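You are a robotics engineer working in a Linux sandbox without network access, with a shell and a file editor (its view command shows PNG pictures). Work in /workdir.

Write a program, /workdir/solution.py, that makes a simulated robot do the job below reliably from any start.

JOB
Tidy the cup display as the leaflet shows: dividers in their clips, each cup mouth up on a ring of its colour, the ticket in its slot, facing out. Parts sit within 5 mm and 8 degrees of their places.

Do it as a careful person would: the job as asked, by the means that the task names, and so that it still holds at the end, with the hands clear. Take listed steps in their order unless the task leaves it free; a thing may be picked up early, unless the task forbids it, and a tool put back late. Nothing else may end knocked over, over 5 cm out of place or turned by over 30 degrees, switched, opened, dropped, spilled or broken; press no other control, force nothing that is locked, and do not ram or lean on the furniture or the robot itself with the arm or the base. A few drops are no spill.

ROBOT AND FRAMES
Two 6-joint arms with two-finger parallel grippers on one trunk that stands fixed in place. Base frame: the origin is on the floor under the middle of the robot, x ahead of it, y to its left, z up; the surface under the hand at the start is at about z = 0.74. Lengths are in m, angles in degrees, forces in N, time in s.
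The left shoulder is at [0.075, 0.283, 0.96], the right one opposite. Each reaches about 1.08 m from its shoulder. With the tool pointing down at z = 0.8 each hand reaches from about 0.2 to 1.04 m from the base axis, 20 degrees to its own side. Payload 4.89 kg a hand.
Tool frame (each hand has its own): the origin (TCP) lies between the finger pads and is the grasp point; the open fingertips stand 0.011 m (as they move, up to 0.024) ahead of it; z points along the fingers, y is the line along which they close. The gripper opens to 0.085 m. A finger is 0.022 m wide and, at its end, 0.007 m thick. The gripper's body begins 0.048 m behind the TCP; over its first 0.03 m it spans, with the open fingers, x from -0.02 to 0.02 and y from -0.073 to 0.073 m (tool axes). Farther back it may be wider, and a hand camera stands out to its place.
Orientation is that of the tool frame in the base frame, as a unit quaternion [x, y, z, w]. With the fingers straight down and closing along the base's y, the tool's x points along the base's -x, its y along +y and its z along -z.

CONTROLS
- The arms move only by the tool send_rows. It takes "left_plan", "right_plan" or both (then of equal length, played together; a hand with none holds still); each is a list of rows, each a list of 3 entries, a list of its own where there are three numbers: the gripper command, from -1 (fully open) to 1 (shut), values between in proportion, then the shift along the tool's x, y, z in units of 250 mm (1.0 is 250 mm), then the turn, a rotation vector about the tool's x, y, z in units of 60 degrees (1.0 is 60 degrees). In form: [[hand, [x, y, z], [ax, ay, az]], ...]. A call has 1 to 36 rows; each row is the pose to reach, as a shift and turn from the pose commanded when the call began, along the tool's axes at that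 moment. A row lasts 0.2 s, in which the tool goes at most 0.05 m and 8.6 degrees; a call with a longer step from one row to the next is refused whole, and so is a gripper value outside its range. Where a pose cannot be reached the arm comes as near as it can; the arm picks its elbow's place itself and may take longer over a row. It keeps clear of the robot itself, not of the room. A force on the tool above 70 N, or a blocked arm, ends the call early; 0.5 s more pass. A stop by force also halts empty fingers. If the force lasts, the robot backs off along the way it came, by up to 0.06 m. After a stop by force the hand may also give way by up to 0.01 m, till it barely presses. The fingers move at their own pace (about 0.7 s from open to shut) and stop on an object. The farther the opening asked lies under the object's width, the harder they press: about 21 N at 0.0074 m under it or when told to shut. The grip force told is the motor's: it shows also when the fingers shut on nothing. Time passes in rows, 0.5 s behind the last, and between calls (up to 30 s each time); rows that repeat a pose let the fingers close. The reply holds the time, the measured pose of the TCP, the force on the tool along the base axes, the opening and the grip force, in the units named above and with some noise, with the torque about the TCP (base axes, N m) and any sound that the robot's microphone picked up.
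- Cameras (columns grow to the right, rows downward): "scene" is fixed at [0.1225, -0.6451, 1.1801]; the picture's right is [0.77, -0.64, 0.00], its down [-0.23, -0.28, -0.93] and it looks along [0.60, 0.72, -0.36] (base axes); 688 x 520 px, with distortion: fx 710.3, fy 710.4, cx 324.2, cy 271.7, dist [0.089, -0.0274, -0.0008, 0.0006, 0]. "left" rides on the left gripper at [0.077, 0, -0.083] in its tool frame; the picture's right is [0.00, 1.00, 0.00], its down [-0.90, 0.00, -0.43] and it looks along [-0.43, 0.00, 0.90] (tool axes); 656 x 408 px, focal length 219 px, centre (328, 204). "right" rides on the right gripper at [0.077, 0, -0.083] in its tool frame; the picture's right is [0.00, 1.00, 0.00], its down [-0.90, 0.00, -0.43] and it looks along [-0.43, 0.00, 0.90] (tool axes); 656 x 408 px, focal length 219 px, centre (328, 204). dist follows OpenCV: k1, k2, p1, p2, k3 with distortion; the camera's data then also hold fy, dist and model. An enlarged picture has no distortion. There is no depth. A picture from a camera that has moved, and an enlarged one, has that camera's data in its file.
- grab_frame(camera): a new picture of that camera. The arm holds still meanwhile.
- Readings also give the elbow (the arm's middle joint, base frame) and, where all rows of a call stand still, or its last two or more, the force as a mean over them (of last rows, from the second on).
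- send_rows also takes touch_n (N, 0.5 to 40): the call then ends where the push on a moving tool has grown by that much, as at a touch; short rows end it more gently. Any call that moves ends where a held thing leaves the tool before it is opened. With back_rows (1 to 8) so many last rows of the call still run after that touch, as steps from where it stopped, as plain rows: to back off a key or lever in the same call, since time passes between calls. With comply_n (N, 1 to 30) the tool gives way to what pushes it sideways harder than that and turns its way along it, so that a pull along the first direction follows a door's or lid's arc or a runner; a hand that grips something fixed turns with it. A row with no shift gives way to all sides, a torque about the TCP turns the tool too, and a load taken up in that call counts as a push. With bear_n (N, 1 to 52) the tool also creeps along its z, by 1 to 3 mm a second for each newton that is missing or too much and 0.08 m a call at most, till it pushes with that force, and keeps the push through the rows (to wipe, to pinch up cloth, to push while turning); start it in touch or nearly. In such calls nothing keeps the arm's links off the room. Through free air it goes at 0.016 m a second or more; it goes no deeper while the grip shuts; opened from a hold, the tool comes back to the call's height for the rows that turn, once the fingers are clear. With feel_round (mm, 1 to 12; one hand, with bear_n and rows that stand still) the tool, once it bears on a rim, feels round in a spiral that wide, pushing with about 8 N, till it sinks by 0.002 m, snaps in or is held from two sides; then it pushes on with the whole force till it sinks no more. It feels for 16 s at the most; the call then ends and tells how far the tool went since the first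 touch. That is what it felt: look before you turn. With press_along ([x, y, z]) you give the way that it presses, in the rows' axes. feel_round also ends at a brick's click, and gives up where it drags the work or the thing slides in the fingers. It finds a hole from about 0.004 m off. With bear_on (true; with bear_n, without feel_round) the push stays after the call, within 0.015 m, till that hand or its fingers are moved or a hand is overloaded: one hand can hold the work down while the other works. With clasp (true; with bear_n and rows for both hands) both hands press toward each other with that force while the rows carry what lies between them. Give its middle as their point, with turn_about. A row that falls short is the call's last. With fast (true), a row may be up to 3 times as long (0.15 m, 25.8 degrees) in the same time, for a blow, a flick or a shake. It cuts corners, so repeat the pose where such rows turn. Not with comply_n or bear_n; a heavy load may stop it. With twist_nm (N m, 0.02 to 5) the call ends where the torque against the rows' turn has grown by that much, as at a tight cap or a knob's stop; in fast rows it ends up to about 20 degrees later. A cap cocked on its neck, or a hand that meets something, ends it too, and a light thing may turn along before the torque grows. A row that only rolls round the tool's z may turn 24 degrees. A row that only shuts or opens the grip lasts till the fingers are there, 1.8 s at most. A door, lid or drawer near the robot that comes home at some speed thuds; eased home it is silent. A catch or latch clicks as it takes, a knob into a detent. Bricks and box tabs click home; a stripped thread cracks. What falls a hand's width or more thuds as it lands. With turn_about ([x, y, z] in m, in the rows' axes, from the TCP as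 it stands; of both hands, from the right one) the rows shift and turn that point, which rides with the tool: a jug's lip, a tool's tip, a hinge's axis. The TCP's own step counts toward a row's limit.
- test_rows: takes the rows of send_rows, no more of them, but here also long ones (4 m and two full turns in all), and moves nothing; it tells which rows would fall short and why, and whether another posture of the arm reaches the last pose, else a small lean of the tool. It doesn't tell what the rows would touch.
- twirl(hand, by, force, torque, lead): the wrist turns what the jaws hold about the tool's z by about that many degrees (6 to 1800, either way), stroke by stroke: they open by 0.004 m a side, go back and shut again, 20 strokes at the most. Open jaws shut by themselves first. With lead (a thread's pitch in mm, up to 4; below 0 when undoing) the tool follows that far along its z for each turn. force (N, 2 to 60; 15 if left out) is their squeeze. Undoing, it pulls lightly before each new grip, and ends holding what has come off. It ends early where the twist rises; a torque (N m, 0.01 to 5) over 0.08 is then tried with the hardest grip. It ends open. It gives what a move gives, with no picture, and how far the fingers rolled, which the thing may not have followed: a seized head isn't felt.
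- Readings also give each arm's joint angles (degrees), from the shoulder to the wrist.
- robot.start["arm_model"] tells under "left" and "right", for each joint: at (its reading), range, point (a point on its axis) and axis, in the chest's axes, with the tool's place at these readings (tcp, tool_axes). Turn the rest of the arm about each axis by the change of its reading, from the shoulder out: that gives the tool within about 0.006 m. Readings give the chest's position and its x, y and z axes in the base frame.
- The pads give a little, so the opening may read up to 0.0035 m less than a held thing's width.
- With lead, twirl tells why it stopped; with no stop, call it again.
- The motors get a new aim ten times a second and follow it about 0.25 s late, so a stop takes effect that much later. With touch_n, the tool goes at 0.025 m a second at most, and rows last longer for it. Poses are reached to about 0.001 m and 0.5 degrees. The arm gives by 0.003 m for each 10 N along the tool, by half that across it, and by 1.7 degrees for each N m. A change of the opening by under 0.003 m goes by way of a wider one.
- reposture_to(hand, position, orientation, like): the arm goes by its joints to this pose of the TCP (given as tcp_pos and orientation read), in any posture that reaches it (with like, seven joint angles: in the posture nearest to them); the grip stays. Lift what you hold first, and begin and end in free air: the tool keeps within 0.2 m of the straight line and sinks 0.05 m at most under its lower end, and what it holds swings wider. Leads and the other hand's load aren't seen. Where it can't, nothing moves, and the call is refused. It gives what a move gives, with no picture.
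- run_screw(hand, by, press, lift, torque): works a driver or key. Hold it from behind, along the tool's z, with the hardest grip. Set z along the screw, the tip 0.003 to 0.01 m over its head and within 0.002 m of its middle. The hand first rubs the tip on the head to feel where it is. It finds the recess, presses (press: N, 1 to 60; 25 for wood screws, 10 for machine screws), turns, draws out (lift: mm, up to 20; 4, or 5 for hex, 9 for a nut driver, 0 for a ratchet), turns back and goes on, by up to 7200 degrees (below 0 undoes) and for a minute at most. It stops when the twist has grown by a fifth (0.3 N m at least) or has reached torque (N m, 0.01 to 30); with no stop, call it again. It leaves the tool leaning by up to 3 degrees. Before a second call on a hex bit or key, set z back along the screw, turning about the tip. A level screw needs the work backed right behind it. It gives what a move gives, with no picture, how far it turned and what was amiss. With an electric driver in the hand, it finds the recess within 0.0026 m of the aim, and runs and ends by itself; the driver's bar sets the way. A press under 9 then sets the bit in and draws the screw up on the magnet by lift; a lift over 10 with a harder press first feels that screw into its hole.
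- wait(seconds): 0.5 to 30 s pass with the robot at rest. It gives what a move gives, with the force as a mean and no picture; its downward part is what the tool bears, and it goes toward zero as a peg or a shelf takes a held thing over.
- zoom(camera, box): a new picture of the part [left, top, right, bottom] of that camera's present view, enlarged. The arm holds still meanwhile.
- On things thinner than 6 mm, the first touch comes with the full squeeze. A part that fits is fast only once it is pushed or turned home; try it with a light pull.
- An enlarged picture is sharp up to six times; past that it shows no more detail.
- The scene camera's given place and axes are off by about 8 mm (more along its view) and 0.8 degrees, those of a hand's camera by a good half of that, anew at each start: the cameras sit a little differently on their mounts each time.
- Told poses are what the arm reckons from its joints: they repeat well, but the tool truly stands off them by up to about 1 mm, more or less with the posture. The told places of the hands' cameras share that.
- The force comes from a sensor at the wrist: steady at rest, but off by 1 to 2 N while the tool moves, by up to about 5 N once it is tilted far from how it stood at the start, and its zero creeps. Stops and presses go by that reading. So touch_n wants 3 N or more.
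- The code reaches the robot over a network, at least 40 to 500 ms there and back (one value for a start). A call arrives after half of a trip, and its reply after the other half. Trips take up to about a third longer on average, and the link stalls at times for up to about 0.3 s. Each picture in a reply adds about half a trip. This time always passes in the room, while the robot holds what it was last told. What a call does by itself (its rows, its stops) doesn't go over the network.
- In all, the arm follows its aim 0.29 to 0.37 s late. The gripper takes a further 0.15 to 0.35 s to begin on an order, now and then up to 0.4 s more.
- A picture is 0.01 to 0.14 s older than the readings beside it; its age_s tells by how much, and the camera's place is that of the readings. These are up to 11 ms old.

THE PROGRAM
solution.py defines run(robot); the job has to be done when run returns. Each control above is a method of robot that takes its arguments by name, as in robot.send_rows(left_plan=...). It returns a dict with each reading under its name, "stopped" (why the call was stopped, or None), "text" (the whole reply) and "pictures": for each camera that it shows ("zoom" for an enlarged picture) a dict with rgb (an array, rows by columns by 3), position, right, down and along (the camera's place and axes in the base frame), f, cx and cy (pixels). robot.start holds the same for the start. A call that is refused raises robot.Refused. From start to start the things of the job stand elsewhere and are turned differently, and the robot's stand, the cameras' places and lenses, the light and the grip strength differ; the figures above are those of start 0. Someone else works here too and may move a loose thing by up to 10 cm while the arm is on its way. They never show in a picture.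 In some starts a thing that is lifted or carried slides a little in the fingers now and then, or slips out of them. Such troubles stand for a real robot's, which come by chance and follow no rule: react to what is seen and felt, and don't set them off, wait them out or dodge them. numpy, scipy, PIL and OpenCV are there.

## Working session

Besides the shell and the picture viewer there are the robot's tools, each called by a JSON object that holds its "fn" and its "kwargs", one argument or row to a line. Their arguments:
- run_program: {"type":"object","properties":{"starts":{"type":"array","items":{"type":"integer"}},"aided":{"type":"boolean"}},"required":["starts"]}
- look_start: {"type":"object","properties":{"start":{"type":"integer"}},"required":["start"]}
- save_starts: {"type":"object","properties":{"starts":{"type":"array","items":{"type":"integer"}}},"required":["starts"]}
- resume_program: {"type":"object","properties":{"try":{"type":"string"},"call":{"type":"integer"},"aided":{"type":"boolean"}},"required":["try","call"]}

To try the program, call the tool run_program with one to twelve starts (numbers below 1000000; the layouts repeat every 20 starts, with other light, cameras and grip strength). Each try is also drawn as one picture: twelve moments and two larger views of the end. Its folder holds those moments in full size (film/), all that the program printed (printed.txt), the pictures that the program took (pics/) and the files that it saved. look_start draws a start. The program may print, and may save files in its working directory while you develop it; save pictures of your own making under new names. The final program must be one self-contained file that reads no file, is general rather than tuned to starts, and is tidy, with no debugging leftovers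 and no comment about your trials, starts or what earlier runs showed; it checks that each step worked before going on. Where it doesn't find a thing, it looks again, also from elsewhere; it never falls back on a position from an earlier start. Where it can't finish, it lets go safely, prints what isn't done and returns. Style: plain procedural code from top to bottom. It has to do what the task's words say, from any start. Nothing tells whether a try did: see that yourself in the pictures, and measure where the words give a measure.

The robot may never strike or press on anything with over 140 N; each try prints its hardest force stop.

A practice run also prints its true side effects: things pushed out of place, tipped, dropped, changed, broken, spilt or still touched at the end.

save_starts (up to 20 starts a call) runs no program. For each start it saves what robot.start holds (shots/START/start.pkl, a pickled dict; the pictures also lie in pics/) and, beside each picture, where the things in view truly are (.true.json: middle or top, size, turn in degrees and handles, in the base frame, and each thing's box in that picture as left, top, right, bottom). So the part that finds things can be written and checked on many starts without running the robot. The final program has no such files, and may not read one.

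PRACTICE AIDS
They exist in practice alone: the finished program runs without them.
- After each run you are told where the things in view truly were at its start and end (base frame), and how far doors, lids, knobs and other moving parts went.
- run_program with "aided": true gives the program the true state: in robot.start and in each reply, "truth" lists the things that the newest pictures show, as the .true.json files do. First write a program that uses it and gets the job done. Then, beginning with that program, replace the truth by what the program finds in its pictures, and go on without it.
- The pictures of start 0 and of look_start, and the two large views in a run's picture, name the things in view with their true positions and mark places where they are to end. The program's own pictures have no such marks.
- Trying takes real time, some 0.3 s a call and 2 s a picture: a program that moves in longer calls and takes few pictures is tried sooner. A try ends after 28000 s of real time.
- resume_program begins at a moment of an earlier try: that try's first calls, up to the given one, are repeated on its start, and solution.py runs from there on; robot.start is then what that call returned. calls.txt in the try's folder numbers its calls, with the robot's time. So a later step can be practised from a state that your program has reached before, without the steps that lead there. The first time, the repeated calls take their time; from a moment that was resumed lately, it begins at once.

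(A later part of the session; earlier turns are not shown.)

View /workdir/view/scenes0.png

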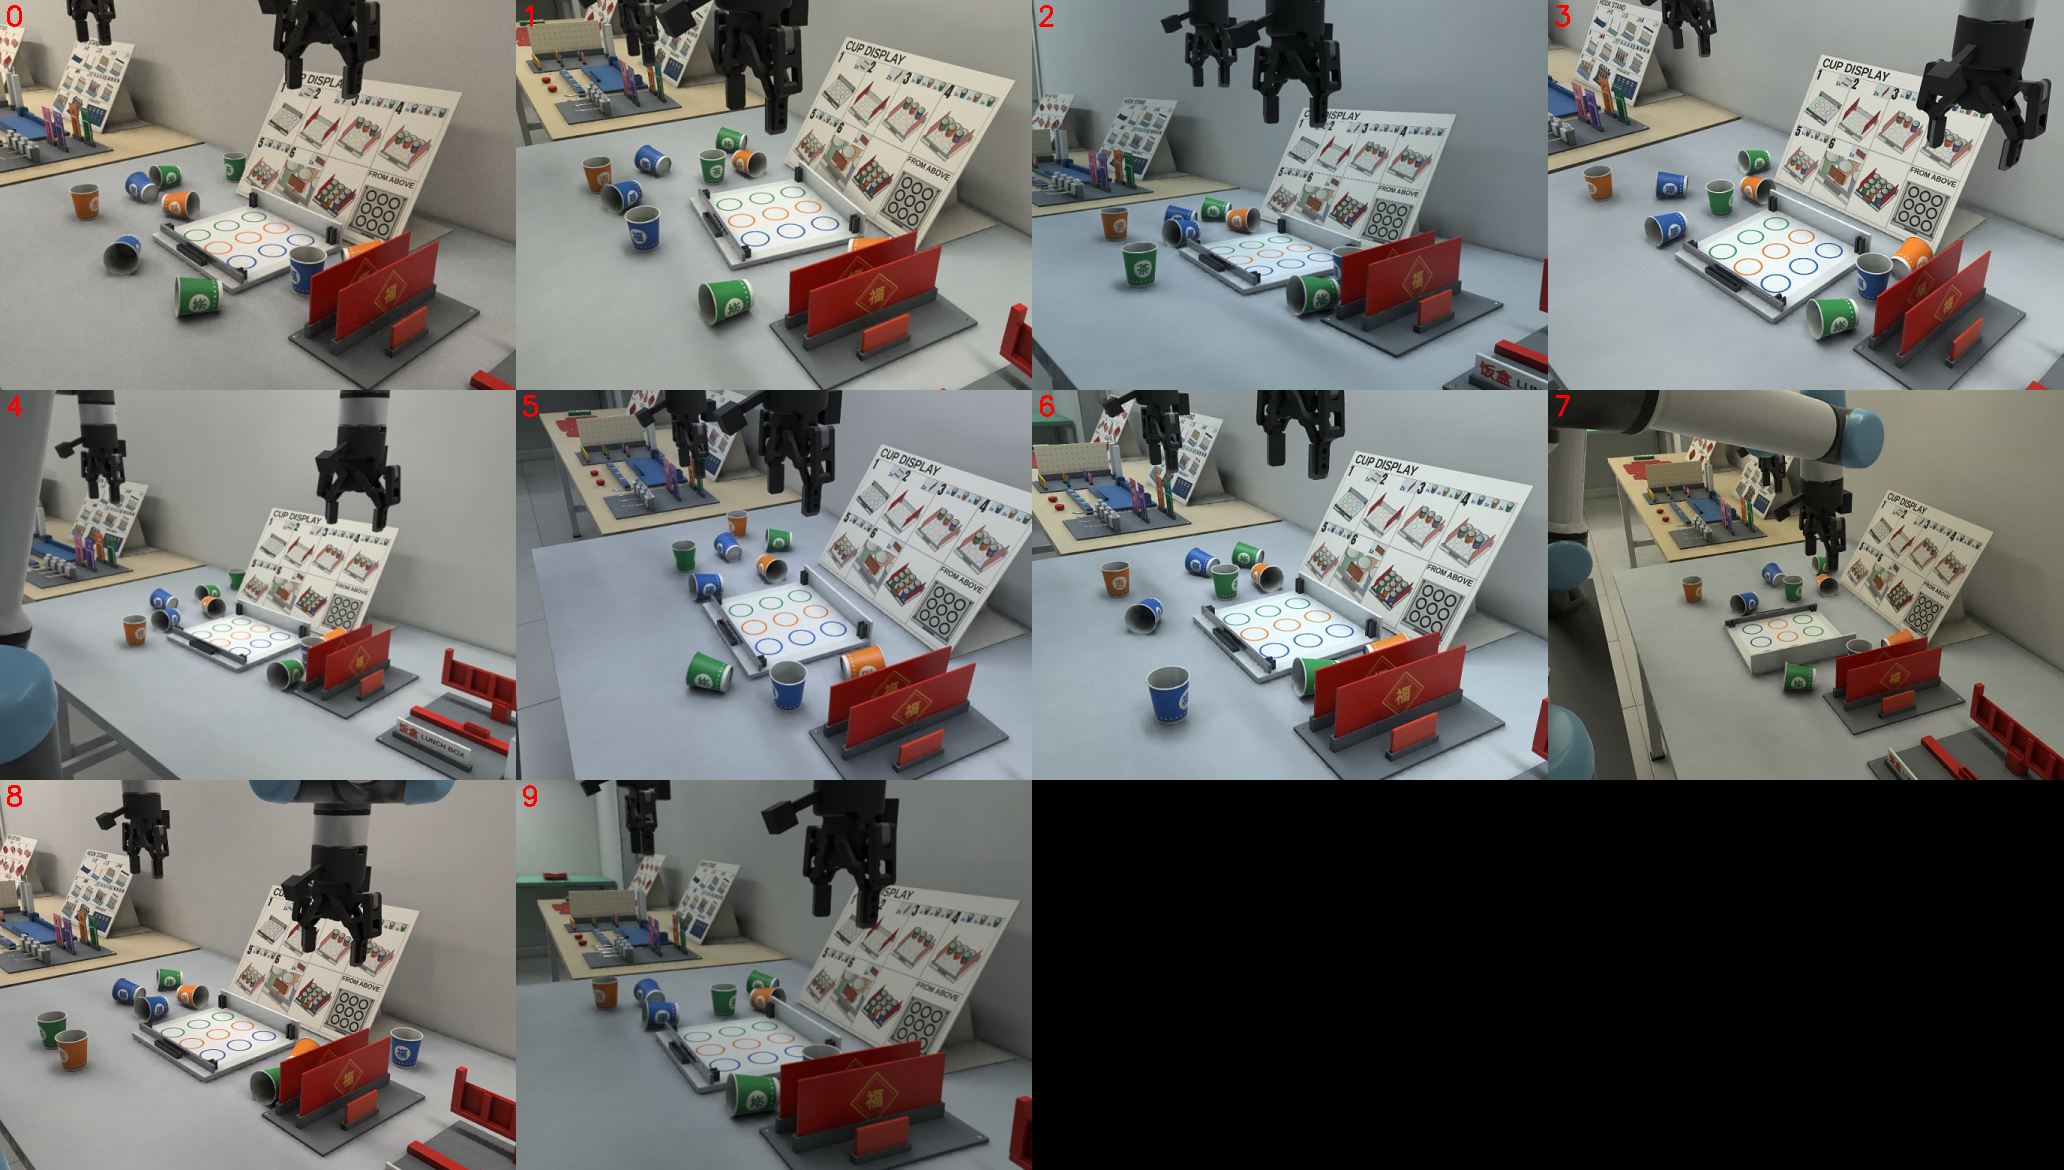

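View /workdir/view/scenes1.png

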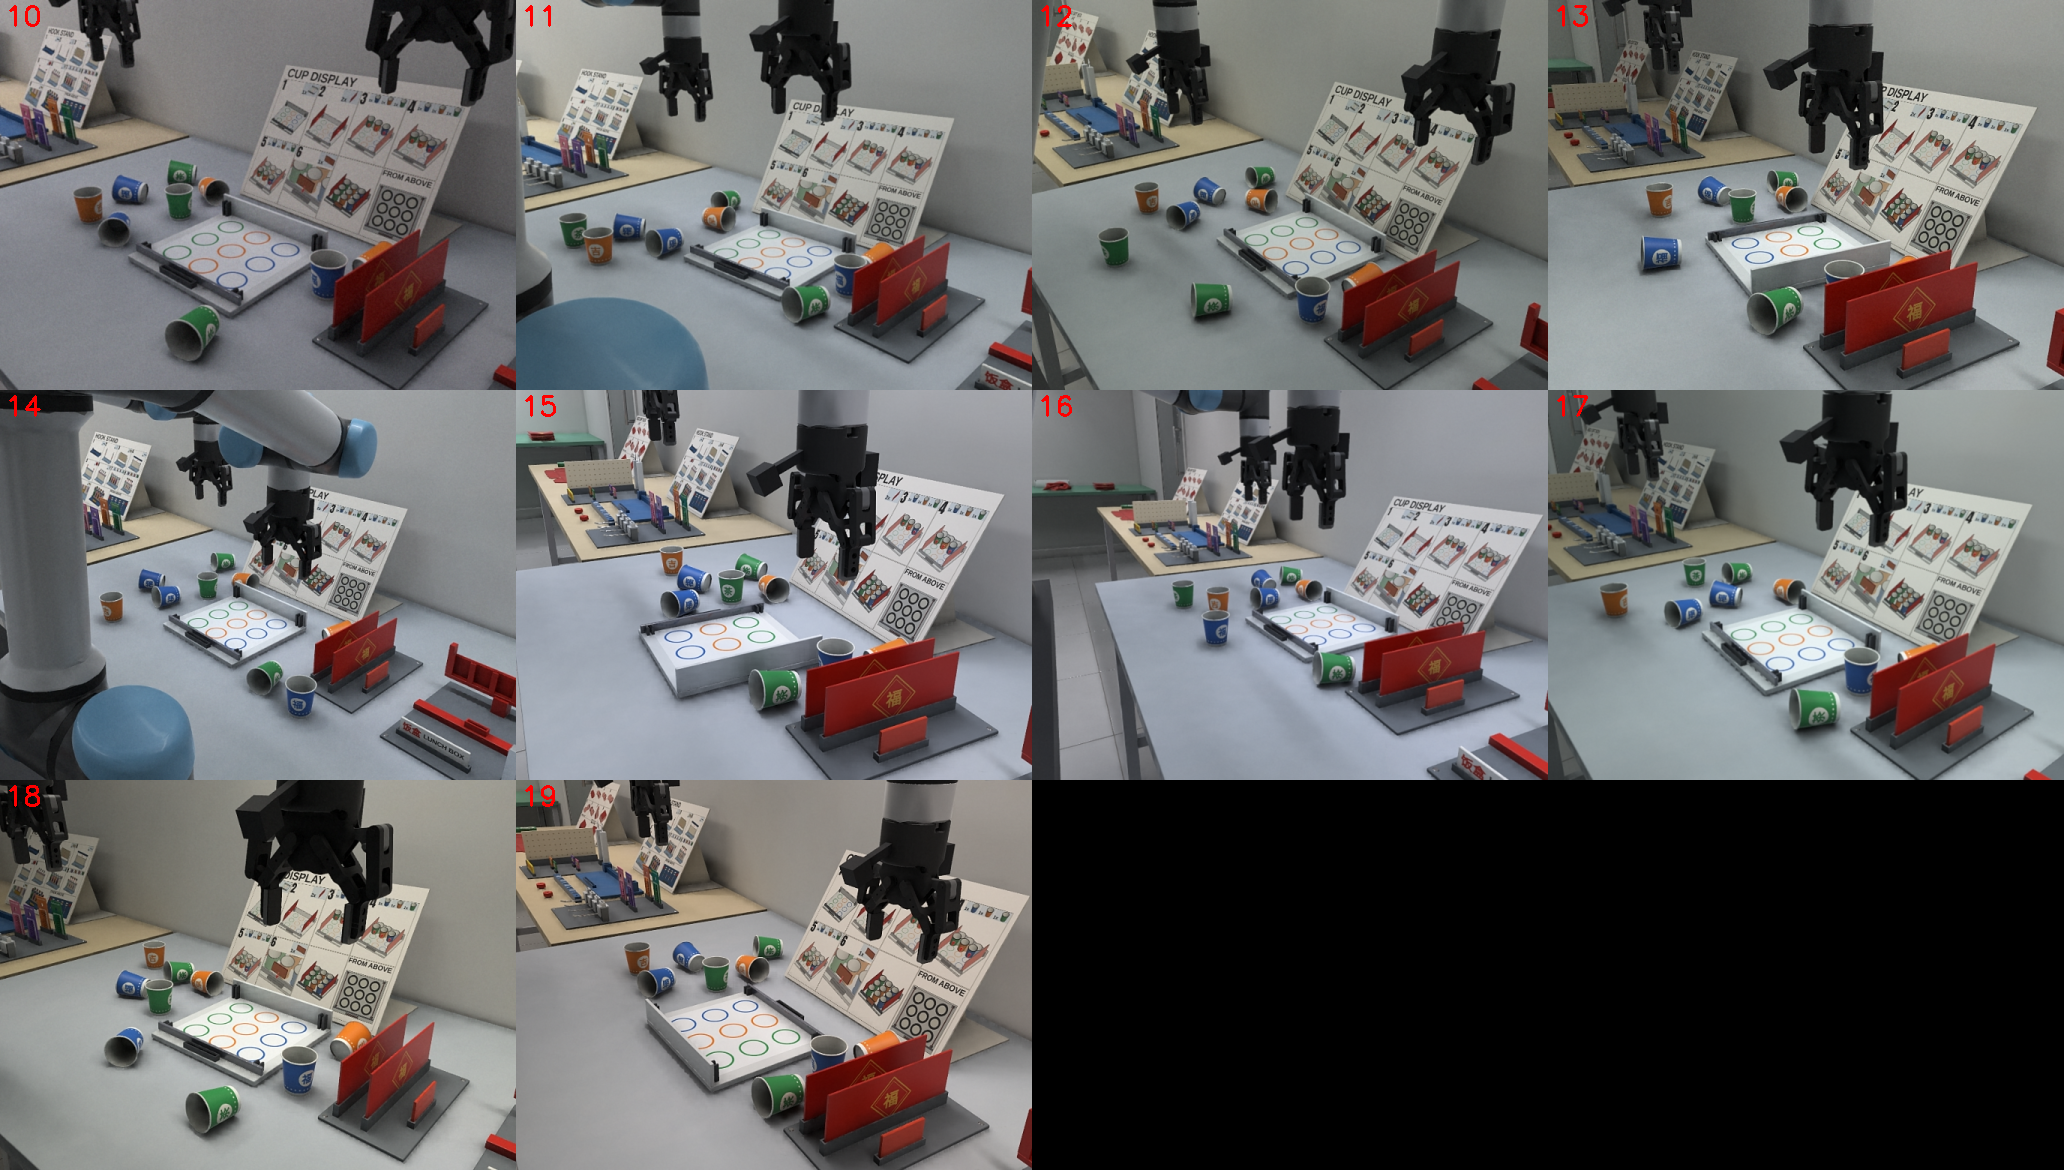

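```bash
cd /workdir; cat > solution.py <<'E'
import numpy as np, pickle
from scipy.spatial.transform import Rotation as Rot
def run(robot):
    def goto(hand,p,R,g=-1):
        global last
        p0=np.array(last[hand+'_tcp_pos']);R0=Rot.from_quat(last[hand+'_orientation']).as_matrix()
        d=R0.T@(np.array(p)-p0); rv=Rot.from_matrix(R0.T@R).as_rotvec(degrees=True)
        n=int(max(np.linalg.norm(d)/0.045,np.linalg.norm(rv)/8,1))+1
        rows=[[g,list(d*(i+1)/n/0.25),list(rv*(i+1)/n/60)] for i in range(n)]
        last=robot.send_rows(**{hand+'_plan':rows})
        print(last['text']); print(list(last.keys()), list(last['pictures'].keys()))
    global last
    last=robot.start
    D=np.diag([-1.,1,-1])
    goto('right',[0.5,-0.35,1.1],D)
    r=robot.zoom(camera='scene',box=[320,90,470,220]); print(r['text'])
    r=robot.zoom(camera='scene',box=[460,100,630,230])
    r=robot.zoom(camera='scene',box=[320,180,480,300])
    r=robot.zoom(camera='scene',box=[440,210,600,330])
    r=robot.zoom(camera='scene',box=[200,270,350,400])
    r=robot.zoom(camera='scene',box=[380,280,480,355])
    r=robot.zoom(camera='scene',box=[480,380,600,480])
    goto('left',[0.68,0.02,1.0],D@Rot.from_euler('y',-35,degrees=True).as_matrix())
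    r=robot.grab_frame(camera='left');print(r['text'])
    r=robot.zoom(camera='left',box=[200,50,460,260]); print({k:v for k,v in r['pictures']['zoom'].items() if k!='rgb'}, r['pictures']['zoom']['rgb'].shape)
    goto('left',[0.68,0.02,0.9],D)
    r=robot.grab_frame(camera='left')
    goto('left',[0.62,0.02,0.85],D)
    r=robot.grab_frame(camera='left')
E
```

```text
(no output)
```

{"fn": "run_program", "kwargs": {
  "starts": [0],
  "aided": true
}}

```text
start 0: the program ran to its end; ended at 14 s after 15 calls; force stops 0; side effects: none; picture: runs/003_start0/film.png
truly, at the start (base frame, m): cup display shelf middle [0.678, 0.023, 0.766], turned -92.0 degrees; shelf divider middle [0.665, -0.25, 0.791], turned 0.0 degrees; shelf divider middle [0.665, -0.295, 0.791], turned 0.0 degrees; cup price ticket middle [0.645, -0.34, 0.767], turned -180.0 degrees; blue paper cup middle [0.478, 0.094, 0.765], turned -40.0 degrees; orange paper cup middle [0.518, 0.33, 0.771], turned 116.0 degrees; green paper cup middle [0.889, 0.31, 0.771], turned 8.0 degrees; blue paper cup middle [0.658, 0.346, 0.765], turned 179.0 degrees; orange paper cup middle [0.666, 0.214, 0.765], turned 26.0 degrees; green paper cup middle [0.742, 0.385, 0.765], turned -90.0 degrees; green paper cup middle [0.491, -0.097, 0.765], turned -118.0 degrees; blue paper cup middle [0.649, -0.16, 0.771], turned -16.0 degrees; orange paper cup middle [0.76, -0.179, 0.765], turned 54.0 degrees; name plate middle [0.555, -0.51, 0.764], turned -90.0 degrees; cup display leaflet middle [0.921, 0.022, 0.873], turned -91.0 degrees
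truly, at the end (base frame, m): cup display shelf middle [0.678, 0.023, 0.766], turned -92.0 degrees; shelf divider middle [0.665, -0.25, 0.791], turned 0.0 degrees; shelf divider middle [0.665, -0.295, 0.791], turned 0.0 degrees; cup price ticket middle [0.645, -0.34, 0.767], turned -180.0 degrees; blue paper cup middle [0.478, 0.094, 0.765], turned -40.0 degrees; orange paper cup middle [0.518, 0.33, 0.771], turned 116.0 degrees; green paper cup middle [0.889, 0.31, 0.771], turned 8.0 degrees; blue paper cup middle [0.658, 0.346, 0.765], turned 179.0 degrees; orange paper cup middle [0.666, 0.214, 0.765], turned 26.0 degrees; green paper cup middle [0.742, 0.385, 0.765], turned -90.0 degrees; green paper cup middle [0.491, -0.097, 0.765], turned -118.0 degrees; blue paper cup middle [0.649, -0.16, 0.771], turned -16.0 degrees; orange paper cup middle [0.76, -0.179, 0.765], turned 54.0 degrees; cup display leaflet middle [0.921, 0.022, 0.873], turned -91.0 degrees; name plate middle [0.555, -0.51, 0.764], turned -90.0 degrees; top rail middle [0.645, -0.54, 0.758], turned -90.0 degrees
e: 10.9
left_tcp_pos: [0.6807, 0.0193, 0.8999]
left_orientation: [-0.001, 1.0, 0.0, 0.004]
left_wrist_force: [0.3, -0.2, 0.6]
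left_wrist_torque: [0.04, 0.04, 0.03]
left_gripper_width: 0.0853
left_gripper_force: 0.0
left_joint angles: [22.4, 38.3, 0.0, 74.5, 113.3, 90.2, 22.5]
left_elbow: [0.3012, 0.3129, 1.293]
right_tcp_pos: [0.5002, -0.3501, 1.0999]
right_orientation: [0.0, 1.0, 0.0, 0.0]
right_wrist_force: [-0.4, 0.4, -0.4]
right_wrist_torque: [-0.04, -0.09, -0.01]
right_gripper_width: 0.0853
right_gripper_force: 0.0
right_joint angles: [-8.5, -8.8, 0.0, 104.4, 95.6, 90.0, -8.5]
right_elbow: [-0.003, -0.4028, 1.3799]
left joints allow a turn about the tool's z of: [190.0, -150.0]
chest position: [-0.0, -0.0003, 0.96]
chest axes: [[1.0, 0.0, 0.0], [0.0, 1.0, 0.0], [0.0, 0.0, 1.0]]
['stopped', 'text', 'time', 'left_tcp_pos', 'left_orientation', 'left_wrist_force', 'left_wrist_torque', 'left_gripper_width', 'left_gripper_force', 'left_joint angles', 'left_elbow', 'right_tcp_pos', 'right_orientation', 'right_wrist_force', 'right_wrist_torque', 'right_gripper_width', 'right_gripper_force', 'right_joint angles', 'right_elbow', "left joints allow a turn about the tool's z of", 'chest position', 'chest axes', 'truth', 'pictures'] []
time: 13.0
left_tcp_pos: [0.6197, 0.0205, 0.8499]
left_orientation: [0.003, 1.0, -0.001, 0.0]
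left_wrist_force: [0.4, -0.1, 0.3]
left_wrist_torque: [0.03, 0.05, 0.02]
left_gripper_width: 0.0853
left_gripper_force: 0.0
left_joint angles: [24.2, 35.4, 0.0, 87.8, 123.2, 89.9, 24.0]
left_elbow: [0.282, 0.3132, 1.3062]
right_tcp_pos: [0.5001, -0.35, 1.0999]
right_orientation: [0.0, 1.0, 0.0, 0.0]
right_wrist_force: [-0.2, 0.1, -0.3]
right_wrist_torque: [-0.01, -0.05, -0.01]
right_gripper_width: 0.0853
right_gripper_force: 0.1
right_joint angles: [-8.5, -8.8, 0.0, 104.4, 95.6, 90.0, -8.5]
right_elbow: [-0.003, -0.4028, 1.3799]
left joints allow a turn about the tool's z of: [200.0, -150.0]
chest position: [-0.0001, -0.0003, 0.96]
chest axes: [[1.0, 0.0, 0.0], [0.0, 1.0, 0.0], [0.0, 0.0, 1.0]]
['stopped', 'text', 'time', 'left_tcp_pos', 'left_orientation', 'left_wrist_force', 'left_wrist_torque', 'left_gripper_width', 'left_gripper_force', 'left_joint angles', 'left_elbow', 'right_tcp_pos', 'right_orientation', 'right_wrist_force', 'right_wrist_torque', 'right_gripper_width', 'right_gripper_force', 'right_joint angles', 'right_elbow', "left joints allow a turn about the tool's z of", 'chest position', 'chest axes', 'truth', 'pictures'] []
```

```bash
cd /workdir; ls -R runs/003_start0; cat runs/003_start0/calls.txt; grep -n "'f'" runs/003_start0/printed.txt; head -60 runs/003_start0/printed.txt
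```

```text
runs/003_start0:
calls.txt
film
film.png
pics
printed.txt
solution.py

runs/003_start0/film:
00_0s.png
01_0s.png
02_5s.png
03_5s.png
04_5s.png
05_5s.png
06_11s.png
07_11s.png
08_11s.png
09_11s.png
10_14s.png
11_14s.png

runs/003_start0/pics:
000_left.json
000_left.png
000_right.json
000_right.png
000_scene.json
000_scene.png
002_zoom.json
002_zoom.png
003_zoom.json
003_zoom.png
004_zoom.json
004_zoom.png
005_zoom.json
005_zoom.png
006_zoom.json
006_zoom.png
007_zoom.json
007_zoom.png
008_zoom.json
008_zoom.png
011_left.json
011_left.png
012_zoom.json
012_zoom.png
015_left.json
015_left.png
017_left.json
017_left.png
1 1.9 s send_rows
2 2.2 s zoom
3 2.7 s zoom
4 3.2 s zoom
5 3.6 s zoom
6 4.1 s zoom
7 4.6 s zoom
8 5.1 s zoom
9 7.9 s send_rows
10 8.2 s grab_frame
11 8.7 s zoom
12 10.9 s send_rows
13 11.2 s grab_frame
14 13.0 s send_rows
15 13.3 s grab_frame
45:{'position': array([0.5682, 0.0201, 1.024 ]), 'right': array([ 0.0015,  1.    , -0.0016]), 'down': array([4.944e-01, 6.000e-04, 8.692e-01]), 'along': array([ 0.8692, -0.0021, -0.4944]), 'f': 425.0, 'cx': 324.1, 'cy': 299.2, 'age_s': 0.034} (408, 656, 3)
time: 1.9
left_tcp_pos: [0.5787, 0.3403, 1.086]
left_orientation: [0.0, 1.0, 0.0, 0.0]
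left_wrist_force: [0.2, -0.7, 0.0]
left_wrist_torque: [0.12, 0.02, 0.0]
left_gripper_width: 0.0853
left_gripper_force: 0.2
left_joint angles: [-6.1, 2.6, 0.0, 95.7, 98.3, 90.0, -6.1]
left_elbow: [0.0801, 0.415, 1.3851]
right_tcp_pos: [0.5002, -0.3502, 1.1]
right_orientation: [0.0, 1.0, 0.002, 0.001]
right_wrist_force: [-0.2, 0.1, -0.2]
right_wrist_torque: [0.02, -0.01, -0.01]
right_gripper_width: 0.0853
right_gripper_force: 0.0
right_joint angles: [-8.6, -8.9, 0.0, 104.5, 95.7, 89.8, -8.6]
right_elbow: [-0.0041, -0.4031, 1.38]
right joints allow a turn about the tool's z of: [180.0, -160.0]
chest position: [-0.0002, -0.0003, 0.96]
chest axes: [[1.0, -0.0001, 0.0], [0.0001, 1.0, 0.0], [0.0, 0.0, 1.0]]
['stopped', 'text', 'time', 'left_tcp_pos', 'left_orientation', 'left_wrist_force', 'left_wrist_torque', 'left_gripper_width', 'left_gripper_force', 'left_joint angles', 'left_elbow', 'right_tcp_pos', 'right_orientation', 'right_wrist_force', 'right_wrist_torque', 'right_gripper_width', 'right_gripper_force', 'right_joint angles', 'right_elbow', "right joints allow a turn about the tool's z of", 'chest position', 'chest axes', 'truth', 'pictures'] []
4.00 times; it has an f, cx and cy of its own
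time: 7.9
left_tcp_pos: [0.6795, 0.02, 1.0]
left_orientation: [0.0, 0.955, 0.001, 0.297]
left_wrist_force: [0.1, -0.7, -1.2]
left_wrist_torque: [0.07, -0.12, 0.04]
left_gripper_width: 0.0853
left_gripper_force: 0.0
left_joint angles: [27.4, 26.0, 0.0, 93.8, 151.3, 105.2, 23.0]
left_elbow: [0.223, 0.3279, 1.3421]
right_tcp_pos: [0.5001, -0.3503, 1.0998]
right_orientation: [0.0, 1.0, 0.0, 0.0]
right_wrist_force: [-0.6, -0.2, -0.3]
right_wrist_torque: [0.03, -0.09, 0.01]
right_gripper_width: 0.0853
right_gripper_force: 0.0
right_joint angles: [-8.5, -8.8, 0.0, 104.4, 95.6, 90.0, -8.5]
right_elbow: [-0.0031, -0.4041, 1.3799]
left joints allow a turn about the tool's z of: [190.0, -150.0]
chest position: [-0.0001, -0.0004, 0.96]
chest axes: [[1.0, -0.0001, 0.0], [0.0001, 1.0, 0.0001], [0.0, -0.0001, 1.0]]
['stopped', 'text', 'time', 'left_tcp_pos', 'left_orientation', 'left_wrist_force', 'left_wrist_torque', 'left_gripper_width', 'left_gripper_force', 'left_joint angles', 'left_elbow', 'right_tcp_pos', 'right_orientation', 'right_wrist_force', 'right_wrist_torque', 'right_gripper_width', 'right_gripper_force', 'right_joint angles', 'right_elbow', "left joints allow a turn about the tool's z of", 'chest position', 'chest axes', 'truth', 'pictures'] []
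taken
{'position': array([0.5682, 0.0201, 1.024 ]), 'right': array([ 0.0015,  1.    , -0.0016]), 'down': array([4.944e-01, 6.000e-04, 8.692e-01]), 'along': array([ 0.8692, -0.0021, -0.4944]), 'f': 425.0, 'cx': 324.1, 'cy': 299.2, 'age_s': 0.034} (408, 656, 3)
time: 10.9
left_tcp_pos: [0.6807, 0.0193, 0.8999]
left_orientation: [-0.001, 1.0, 0.0, 0.004]
left_wrist_force: [0.3, -0.2, 0.6]
left_wrist_torque: [0.04, 0.04, 0.03]
left_gripper_width: 0.0853
left_gripper_force: 0.0
left_joint angles: [22.4, 38.3, 0.0, 74.5, 113.3, 90.2, 22.5]
left_elbow: [0.3012, 0.3129, 1.293]
right_tcp_pos: [0.5002, -0.3501, 1.0999]
right_orientation: [0.0, 1.0, 0.0, 0.0]
right_wrist_force: [-0.4, 0.4, -0.4]
right_wrist_torque: [-0.04, -0.09, -0.01]
right_gripper_width: 0.0853
right_gripper_force: 0.0
```

```bash
cd /workdir; cat > tools/mont.py <<'E'
import sys,cv2,numpy as np,os
# mont.py out cols scale files...
out,cols,sc=sys.argv[1],int(sys.argv[2]),float(sys.argv[3])
ims=[]
for f in sys.argv[4:]:
    im=cv2.imread(f)
    im=cv2.resize(im,None,fx=sc,fy=sc,interpolation=cv2.INTER_AREA if sc<1 else cv2.INTER_CUBIC)
    cv2.putText(im,os.path.basename(f)[:-4],(4,16),0,0.5,(0,0,255),1); ims.append(im)
H=max(i.shape[0] for i in ims);W=max(i.shape[1] for i in ims)
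ims=[cv2.copyMakeBorder(i,0,H-i.shape[0],0,W-i.shape[1],0) for i in ims]
while len(ims)%cols: ims.append(np.zeros_like(ims[0]))
cv2.imwrite(out,np.vstack([np.hstack(ims[i:i+cols]) for i in range(0,len(ims),cols)]))
E
P=runs/003_start0/pics; python3 tools/mont.py view/a.png 2 1 $P/00[2-5]_zoom.png;  python3 tools/mont.py view/b.png 3 1 $P/00[6-8]_zoom.png $P/011_left.png $P/015_left.png $P/017_left.png
```

```text
(no output)
```

View /workdir/view/a.png

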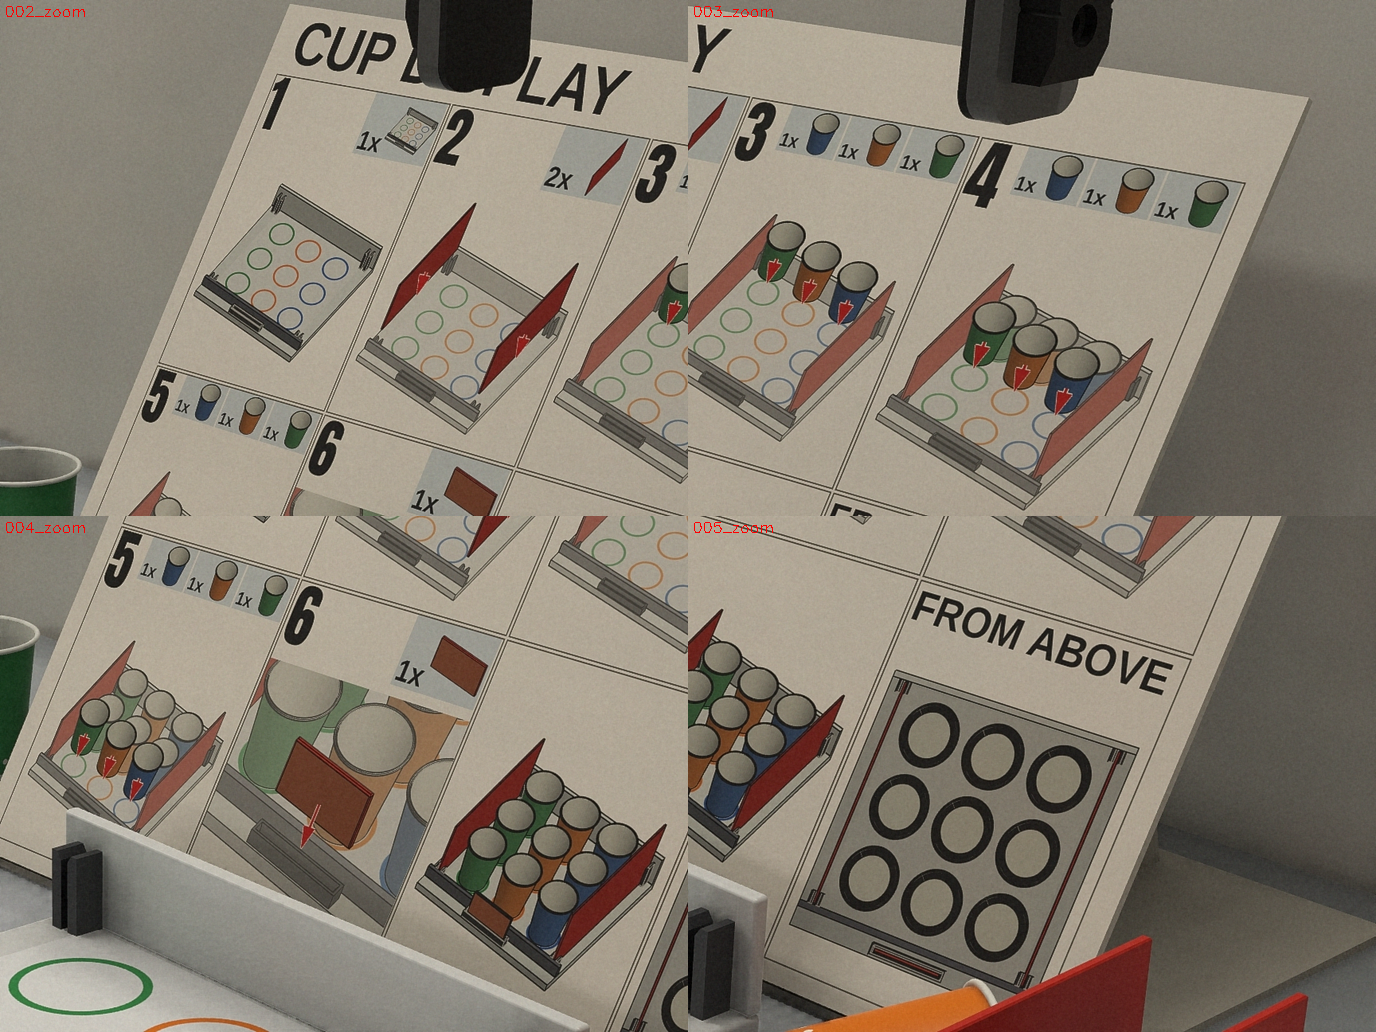

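View /workdir/view/b.png

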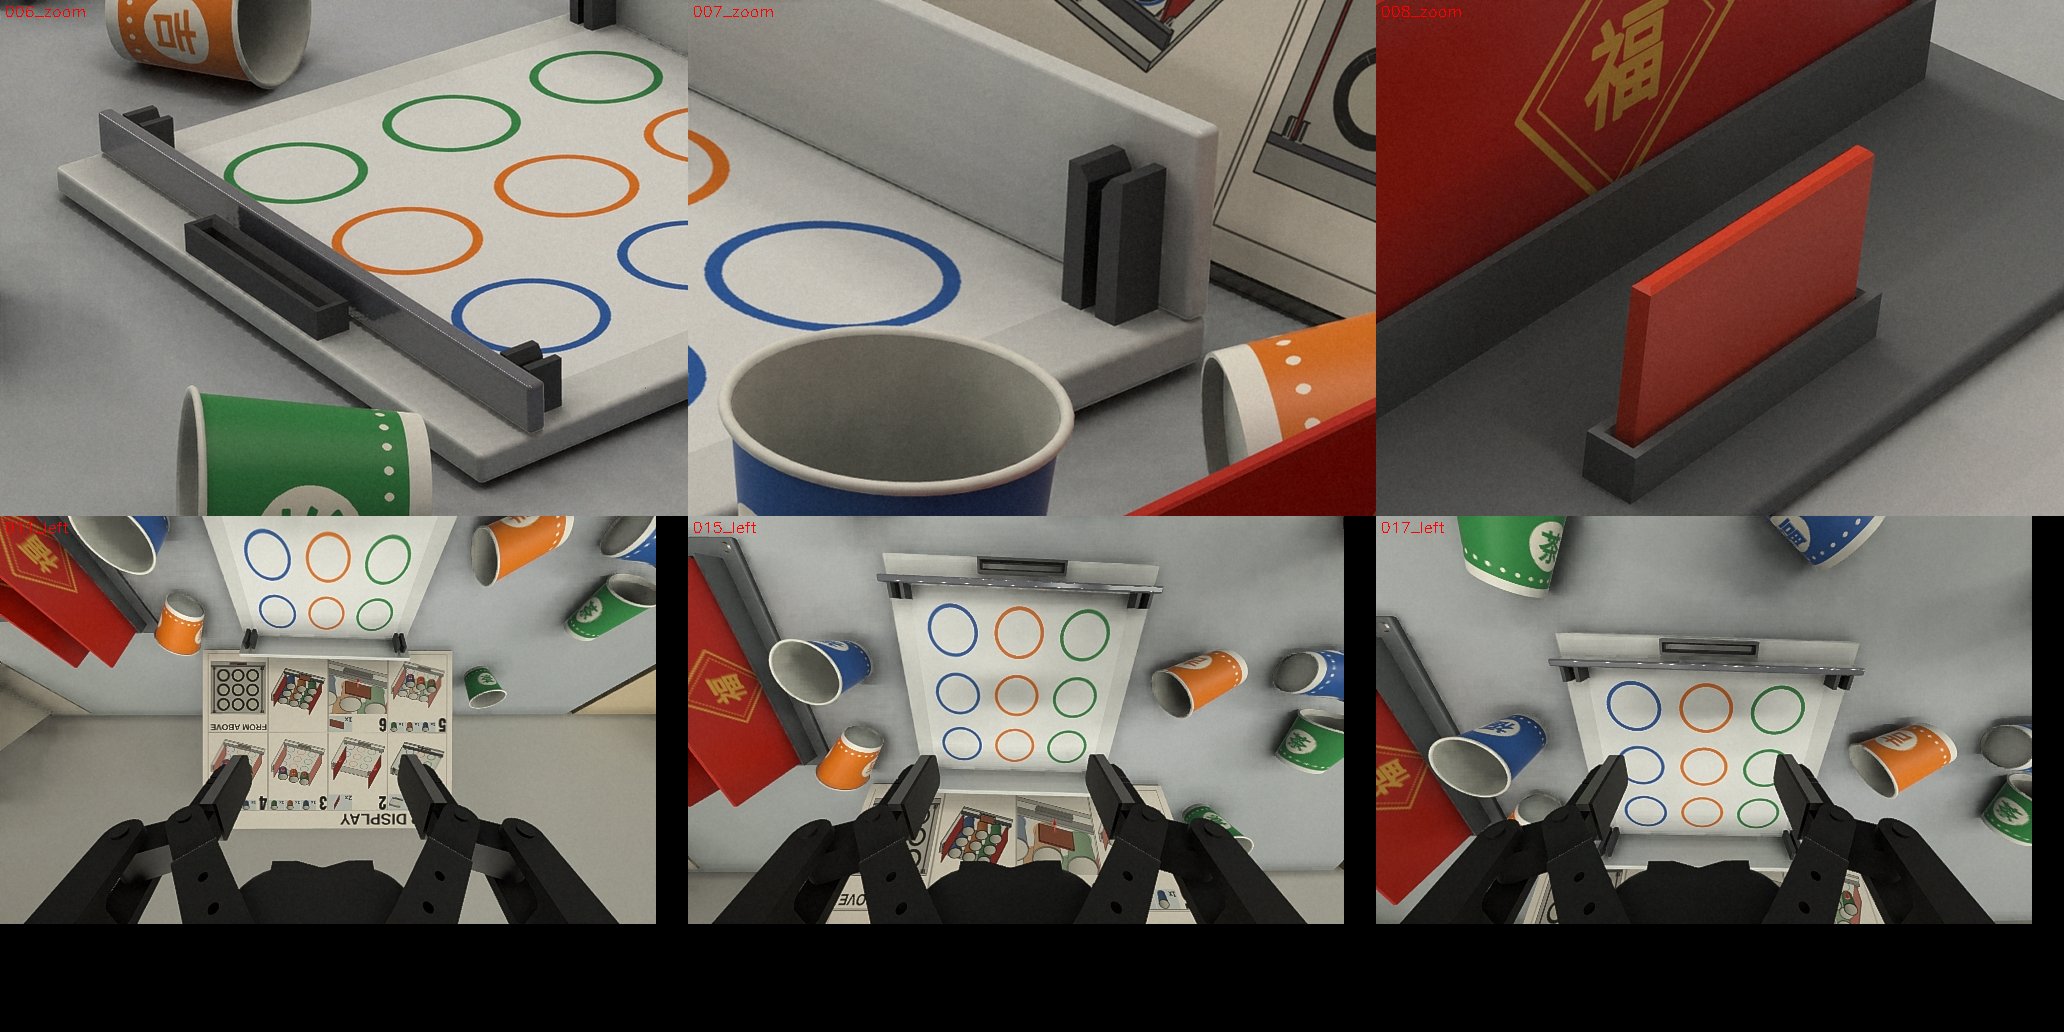

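```bash
cd /workdir; mkdir -p dev; cat > dev/lib0.py <<'E'
import numpy as np, pickle, cv2, os
from scipy.spatial.transform import Rotation as Rot
D=np.diag([-1.,1,-1])
S={}
def rot(axis,deg):
    a=np.array(axis,float); return Rot.from_rotvec(a/np.linalg.norm(a)*np.radians(deg)).as_matrix()
def ori(roll=0,tilt=0,az=0):
    # tool leans so that its back is toward azimuth az
    return rot([-np.sin(np.radians(az)),np.cos(np.radians(az)),0],tilt)@rot([0,0,1],roll)@D
def init(robot):
    S['robot']=robot;S['last']=robot.start;S['log']=[]
    for h in('left','right'):
        S[h]=dict(g=-1);sync(h)
def sync(h):
    S[h]['p']=np.array(S['last'][h+'_tcp_pos']);S[h]['R']=Rot.from_quat(S['last'][h+'_orientation']).as_matrix()
def brief(h,tag=''):
    r=S['last'];print(tag,h,'t',r['time'],r[h+'_tcp_pos'],r[h+'_orientation'],'F',r[h+'_wrist_force'],'T',r[h+'_wrist_torque'],'w',r[h+'_gripper_width'],r[h+'_gripper_force'],'|',r['stopped'])
    extra=[l for l in r['text'].split('\n') if not l.startswith(('time:','left_','right_','chest','left joints','right joints'))]
    if extra: print('    ',extra)
def goto(h,p=None,R=None,w=None,step=0.045,hold=0,tag='',**kw):
    s=S[h];p=s['p'] if p is None else np.array(p,float);R=s['R'] if R is None else R
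    if w is not None: s['g']=float(np.clip(1-2*w/0.085,-1,1))
    d=s['R'].T@(p-s['p']); rv=Rot.from_matrix(s['R'].T@R).as_rotvec(degrees=True)
    n=int(max(np.linalg.norm(d)/step,np.linalg.norm(rv)/8))+1
    rows=[[s['g'],list(d*min(i+1,n)/n/0.25),list(rv*min(i+1,n)/n/60)] for i in range(n+hold)]
    S['last']=S['robot'].send_rows(**{h+'_plan':rows},**kw)
    s['p'],s['R']=p,R
    if S['last']['stopped']: sync(h)
    brief(h,tag)
    return S['last']
def snap(c,box=None,tag=''):
    r=S['robot'].grab_frame(camera=c) if box is None else S['robot'].zoom(camera=c,box=box)
    pic=r['pictures'][c if box is None else 'zoom']
    S['log'].append(dict(cam=c,tag=tag,pic=pic,read={k:v for k,v in r.items() if k!='pictures'}))
    return r
def save():
    pickle.dump(S['log'],open('log.pkl','wb'))
def truth(r=None):
    t=(r or S['last'])['truth']
    return t['things'] if isinstance(t,dict) else t
E
cat dev/lib0.py > solution.py; cat >> solution.py <<'E'
def run(robot):
    init(robot); print(os.getcwd(), os.listdir('.'), os.path.exists('/workdir/dev')); print(robot.start['truth'])
    c=np.array([0.678,0.023,0.75])
    def view(h,roll,tilt,az,dist,tgt=c,box=None,tag=''):
        R=ori(roll,tilt,az)
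        al=R@np.array([-0.2,0,0.98]); cam=tgt-al*dist
        goto(h,cam-R@np.array([0.077,0,-0.083]),R,hold=2); snap(h,box,tag)
    goto('right',[0.45,-0.4,1.1],D)
    for a in [(0,0,0,.3),(0,15,180,.24),(90,0,0,.28),(150,10,0,.26),(60,25,120,.26),(-30,25,200,.26),(-90,0,0,.28),(-140,0,0,.28),(-70,20,90,.3)]:
        view('left',*a,tag='cal')
    view('left',0,0,0,0.2,np.array([0.58,0.135,0.76]),[250,80,410,180],'clip')
    view('left',0,0,0,0.2,np.array([0.58,-0.085,0.76]),[250,80,410,180],'clip')
    view('left',0,0,0,0.2,np.array([0.56,0.027,0.76]),[250,80,410,180],'slot')
    view('left',0,0,0,0.2,np.array([0.785,0.13,0.77]),[250,80,410,180],'clip')
    view('left',0,0,0,0.2,np.array([0.785,-0.09,0.77]),[250,80,410,180],'clip')
    view('left',-90,20,90,0.2,np.array([0.58,0.135,0.76]),[250,80,410,180],'clip')
    view('left',-90,20,90,0.2,np.array([0.56,0.027,0.76]),[250,80,410,180],'slot')
    view('left',-90,20,90,0.2,np.array([0.785,0.13,0.77]),[250,80,410,180],'clip')
    view('left',0,20,180,0.2,np.array([0.666,0.214,0.765]),[230,60,430,200],'cup')
    view('left',0,0,180,0.2,np.array([0.666,0.214,0.765]),[230,60,430,200],'cup')
    view('left',0,30,180,0.2,np.array([0.518,0.33,0.771]),[230,60,430,200],'cup')
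    view('left',0,0,180,0.2,np.array([0.518,0.33,0.771]),[230,60,430,200],'cup')
    goto('left',[0.45,0.4,1.1],D)
    for a in [(0,0,0,.3),(0,15,180,.24),(90,0,0,.28),(140,10,0,.26),(60,25,240,.26),(-30,25,160,.26),(-90,0,0,.28),(-140,0,0,.28),(-70,20,-90,.3)]:
        view('right',*a,tag='cal')
    t=np.array([0.665,-0.29,0.79])
    view('right',-70,10,90,0.28,t,None,'rack')
    view('right',0,0,0,0.25,t,None,'rack')
    view('right',0,0,0,0.25,np.array([0.645,-0.315,0.77]),[230,60,430,200],'rack')
    view('right',-45,0,0,0.25,np.array([0.645,-0.335,0.77]),[230,60,430,200],'rack')
    view('right',80,0,0,0.25,t,None,'rack')
    goto('right',[0.5,-0.2,0.95],rot([0,0,1],-40)@D);snap('scene',None,'grip')
    goto('right',[0.5,-0.2,0.95],rot([0,0,1],50)@D);snap('scene',None,'grip')
    goto('right',w=0.03);snap('scene',None,'grip');snap('right',None,'grip')
    goto('right',w=0.0);snap('scene',None,'grip');snap('right',None,'grip')
    save()
E
```

```text
(no output)
```

{"fn": "run_program", "kwargs": {
  "starts": [0],
  "aided": true
}}

```text
start 0: the program ran to its end; ended at 140 s after 82 calls; force stops 0; side effects: none; picture: runs/004_start0/film.png
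truly, at the start (base frame, m): cup display shelf middle [0.678, 0.023, 0.766], turned -92.0 degrees; shelf divider middle [0.665, -0.25, 0.791], turned 0.0 degrees; shelf divider middle [0.665, -0.295, 0.791], turned 0.0 degrees; cup price ticket middle [0.645, -0.34, 0.767], turned -180.0 degrees; blue paper cup middle [0.478, 0.094, 0.765], turned -40.0 degrees; orange paper cup middle [0.518, 0.33, 0.771], turned 116.0 degrees; green paper cup middle [0.889, 0.31, 0.771], turned 8.0 degrees; blue paper cup middle [0.658, 0.346, 0.765], turned 179.0 degrees; orange paper cup middle [0.666, 0.214, 0.765], turned 26.0 degrees; green paper cup middle [0.742, 0.385, 0.765], turned -90.0 degrees; green paper cup middle [0.491, -0.097, 0.765], turned -118.0 degrees; blue paper cup middle [0.649, -0.16, 0.771], turned -16.0 degrees; orange paper cup middle [0.76, -0.179, 0.765], turned 54.0 degrees; name plate middle [0.555, -0.51, 0.764], turned -90.0 degrees; cup display leaflet middle [0.921, 0.022, 0.873], turned -91.0 degrees
truly, at the end (base frame, m): cup display shelf middle [0.678, 0.023, 0.766], turned -92.0 degrees; shelf divider middle [0.665, -0.25, 0.791], turned 0.0 degrees; shelf divider middle [0.665, -0.295, 0.791], turned 0.0 degrees; cup price ticket middle [0.645, -0.34, 0.767], turned -180.0 degrees; blue paper cup middle [0.478, 0.094, 0.765], turned -40.0 degrees; orange paper cup middle [0.518, 0.33, 0.771], turned 116.0 degrees; green paper cup middle [0.889, 0.31, 0.771], turned 8.0 degrees; blue paper cup middle [0.658, 0.346, 0.765], turned 179.0 degrees; orange paper cup middle [0.666, 0.214, 0.765], turned 26.0 degrees; green paper cup middle [0.742, 0.385, 0.765], turned -90.0 degrees; green paper cup middle [0.491, -0.097, 0.765],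 turned -118.0 degrees; blue paper cup middle [0.649, -0.16, 0.771], turned -16.0 degrees; orange paper cup middle [0.76, -0.179, 0.765], turned 54.0 degrees; name plate middle [0.555, -0.51, 0.764], turned -90.0 degrees; top rail middle [0.645, -0.54, 0.758], turned -90.0 degrees; figure cassette middle [0.74, -0.54, 0.796], turned -90.0 degrees
 -0.1] T [0.04, 0.05, 0.01] w 0.0853 0.1 | None
 left t 75.6 [0.4475, 0.4094, 1.0977] [0.001, 1.0, -0.002, 0.003] F [0.5, -0.6, -0.3] T [0.09, 0.06, -0.02] w 0.0853 0.1 | None
 right t 79.4 [0.6953, 0.0229, 0.9608] [0.0, 1.0, 0.0, 0.0] F [-0.5, 0.0, 0.1] T [0.01, -0.07, -0.01] w 0.0853 0.0 | None
 right t 81.7 [0.667, 0.0227, 0.9049] [0.0, 0.992, 0.001, 0.13] F [-0.1, 1.2, 0.1] T [-0.16, 0.0, -0.03] w 0.0853 0.0 | None
 right t 86.0 [0.6784, 0.0437, 0.9412] [0.708, -0.706, -0.001, -0.001] F [0.0, 0.4, -0.3] T [-0.06, 0.01, -0.01] w 0.0853 0.0 | None
 right t 89.3 [0.6895, 0.039, 0.9225] [0.936, -0.34, -0.081, 0.032] F [0.1, -0.4, -0.2] T [0.04, 0.01, -0.03] w 0.0853 0.1 | None
 right t 93.4 [0.6531, -0.0202, 0.9164] [-0.49, 0.844, 0.107, 0.188] F [-1.3, 0.5, 0.1] T [-0.05, -0.15, -0.08] w 0.0853 0.0 | None
 right t 97.7 [0.6292, 0.0364, 0.9163] [0.251, 0.943, -0.019, 0.217] F [0.3, 2.1, 0.2] T [-0.24, 0.06, -0.11] w 0.0853 0.0 | None
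 right t 101.3 [0.6782, 0.0018, 0.9415] [0.706, 0.708, 0.002, -0.001] F [-0.4, 0.4, -0.2] T [-0.04, -0.04, -0.01] w 0.0853 0.1 | None
 right t 104.6 [0.6621, 0.0094, 0.9415] [0.94, 0.342, 0.002, 0.001] F [0.2, 0.2, 0.0] T [-0.02, 0.05, -0.02] w 0.0853 0.0 | None
 right t 108.5 [0.6839, -0.0642, 0.9428] [0.565, 0.807, 0.141, -0.098] F [-1.1, -0.7, -0.2] T [0.12, -0.15, -0.09] w 0.0853 0.2 | None
 right t 111.4 [0.6724, -0.2764, 0.982] [0.571, 0.817, -0.071, 0.05] F [0.4, 0.6, -0.2] T [-0.06, 0.08, -0.02] w 0.0853 0.0 | None
 right t 115.0 [0.6917, -0.2902, 0.9521] [-0.001, 1.0, 0.0, 0.002] F [-0.6, 0.1, 0.1] T [-0.03, -0.09, -0.02] w 0.0853 0.0 | None
 right t 117.2 [0.6721, -0.3149, 0.9326] [0.0, 1.0, 0.0, 0.003] F [0.2, 0.6, -0.2] T [-0.07, 0.04, -0.01] w 0.0853 0.1 | None
 right t 120.2 [0.6644, -0.3543, 0.9324] [0.384, 0.924, 0.001, 0.002] F [0.0, 0.6, -0.4] T [-0.07, 0.0, 0.02] w 0.0853 0.0 | None
 right t 125.3 [0.6698, -0.2634, 0.9523] [-0.644, 0.765, -0.001, 0.001] F [0.1, 0.0, -0.1] T [0.01, 0.03, -0.02] w 0.0853 0.1 | None
 right t 129.8 [0.5, -0.2, 0.9502] [0.342, 0.94, 0.0, -0.001] F [0.1, -0.4, -0.4] T [0.08, 0.01, -0.02] w 0.0853 0.1 | None
 right t 133.7 [0.4999, -0.2001, 0.9503] [-0.422, 0.907, 0.0, -0.002] F [-0.2, 0.3, -0.2] T [0.0, -0.04, 0.0] w 0.0853 0.1 | None
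 right t 136.0 [0.5, -0.2001, 0.9503] [-0.421, 0.907, 0.0, -0.002] F [-0.3, 0.2, 0.0] T [0.0, -0.05, -0.01] w 0.0296 0.1 | None
 right t 138.5 [0.5, -0.2001, 0.9503] [-0.421, 0.907, 0.0, -0.002] F [0.0, 0.2, -0.3] T [0.0, 0.0, 0.0] w 0.0 16.7 | None
```

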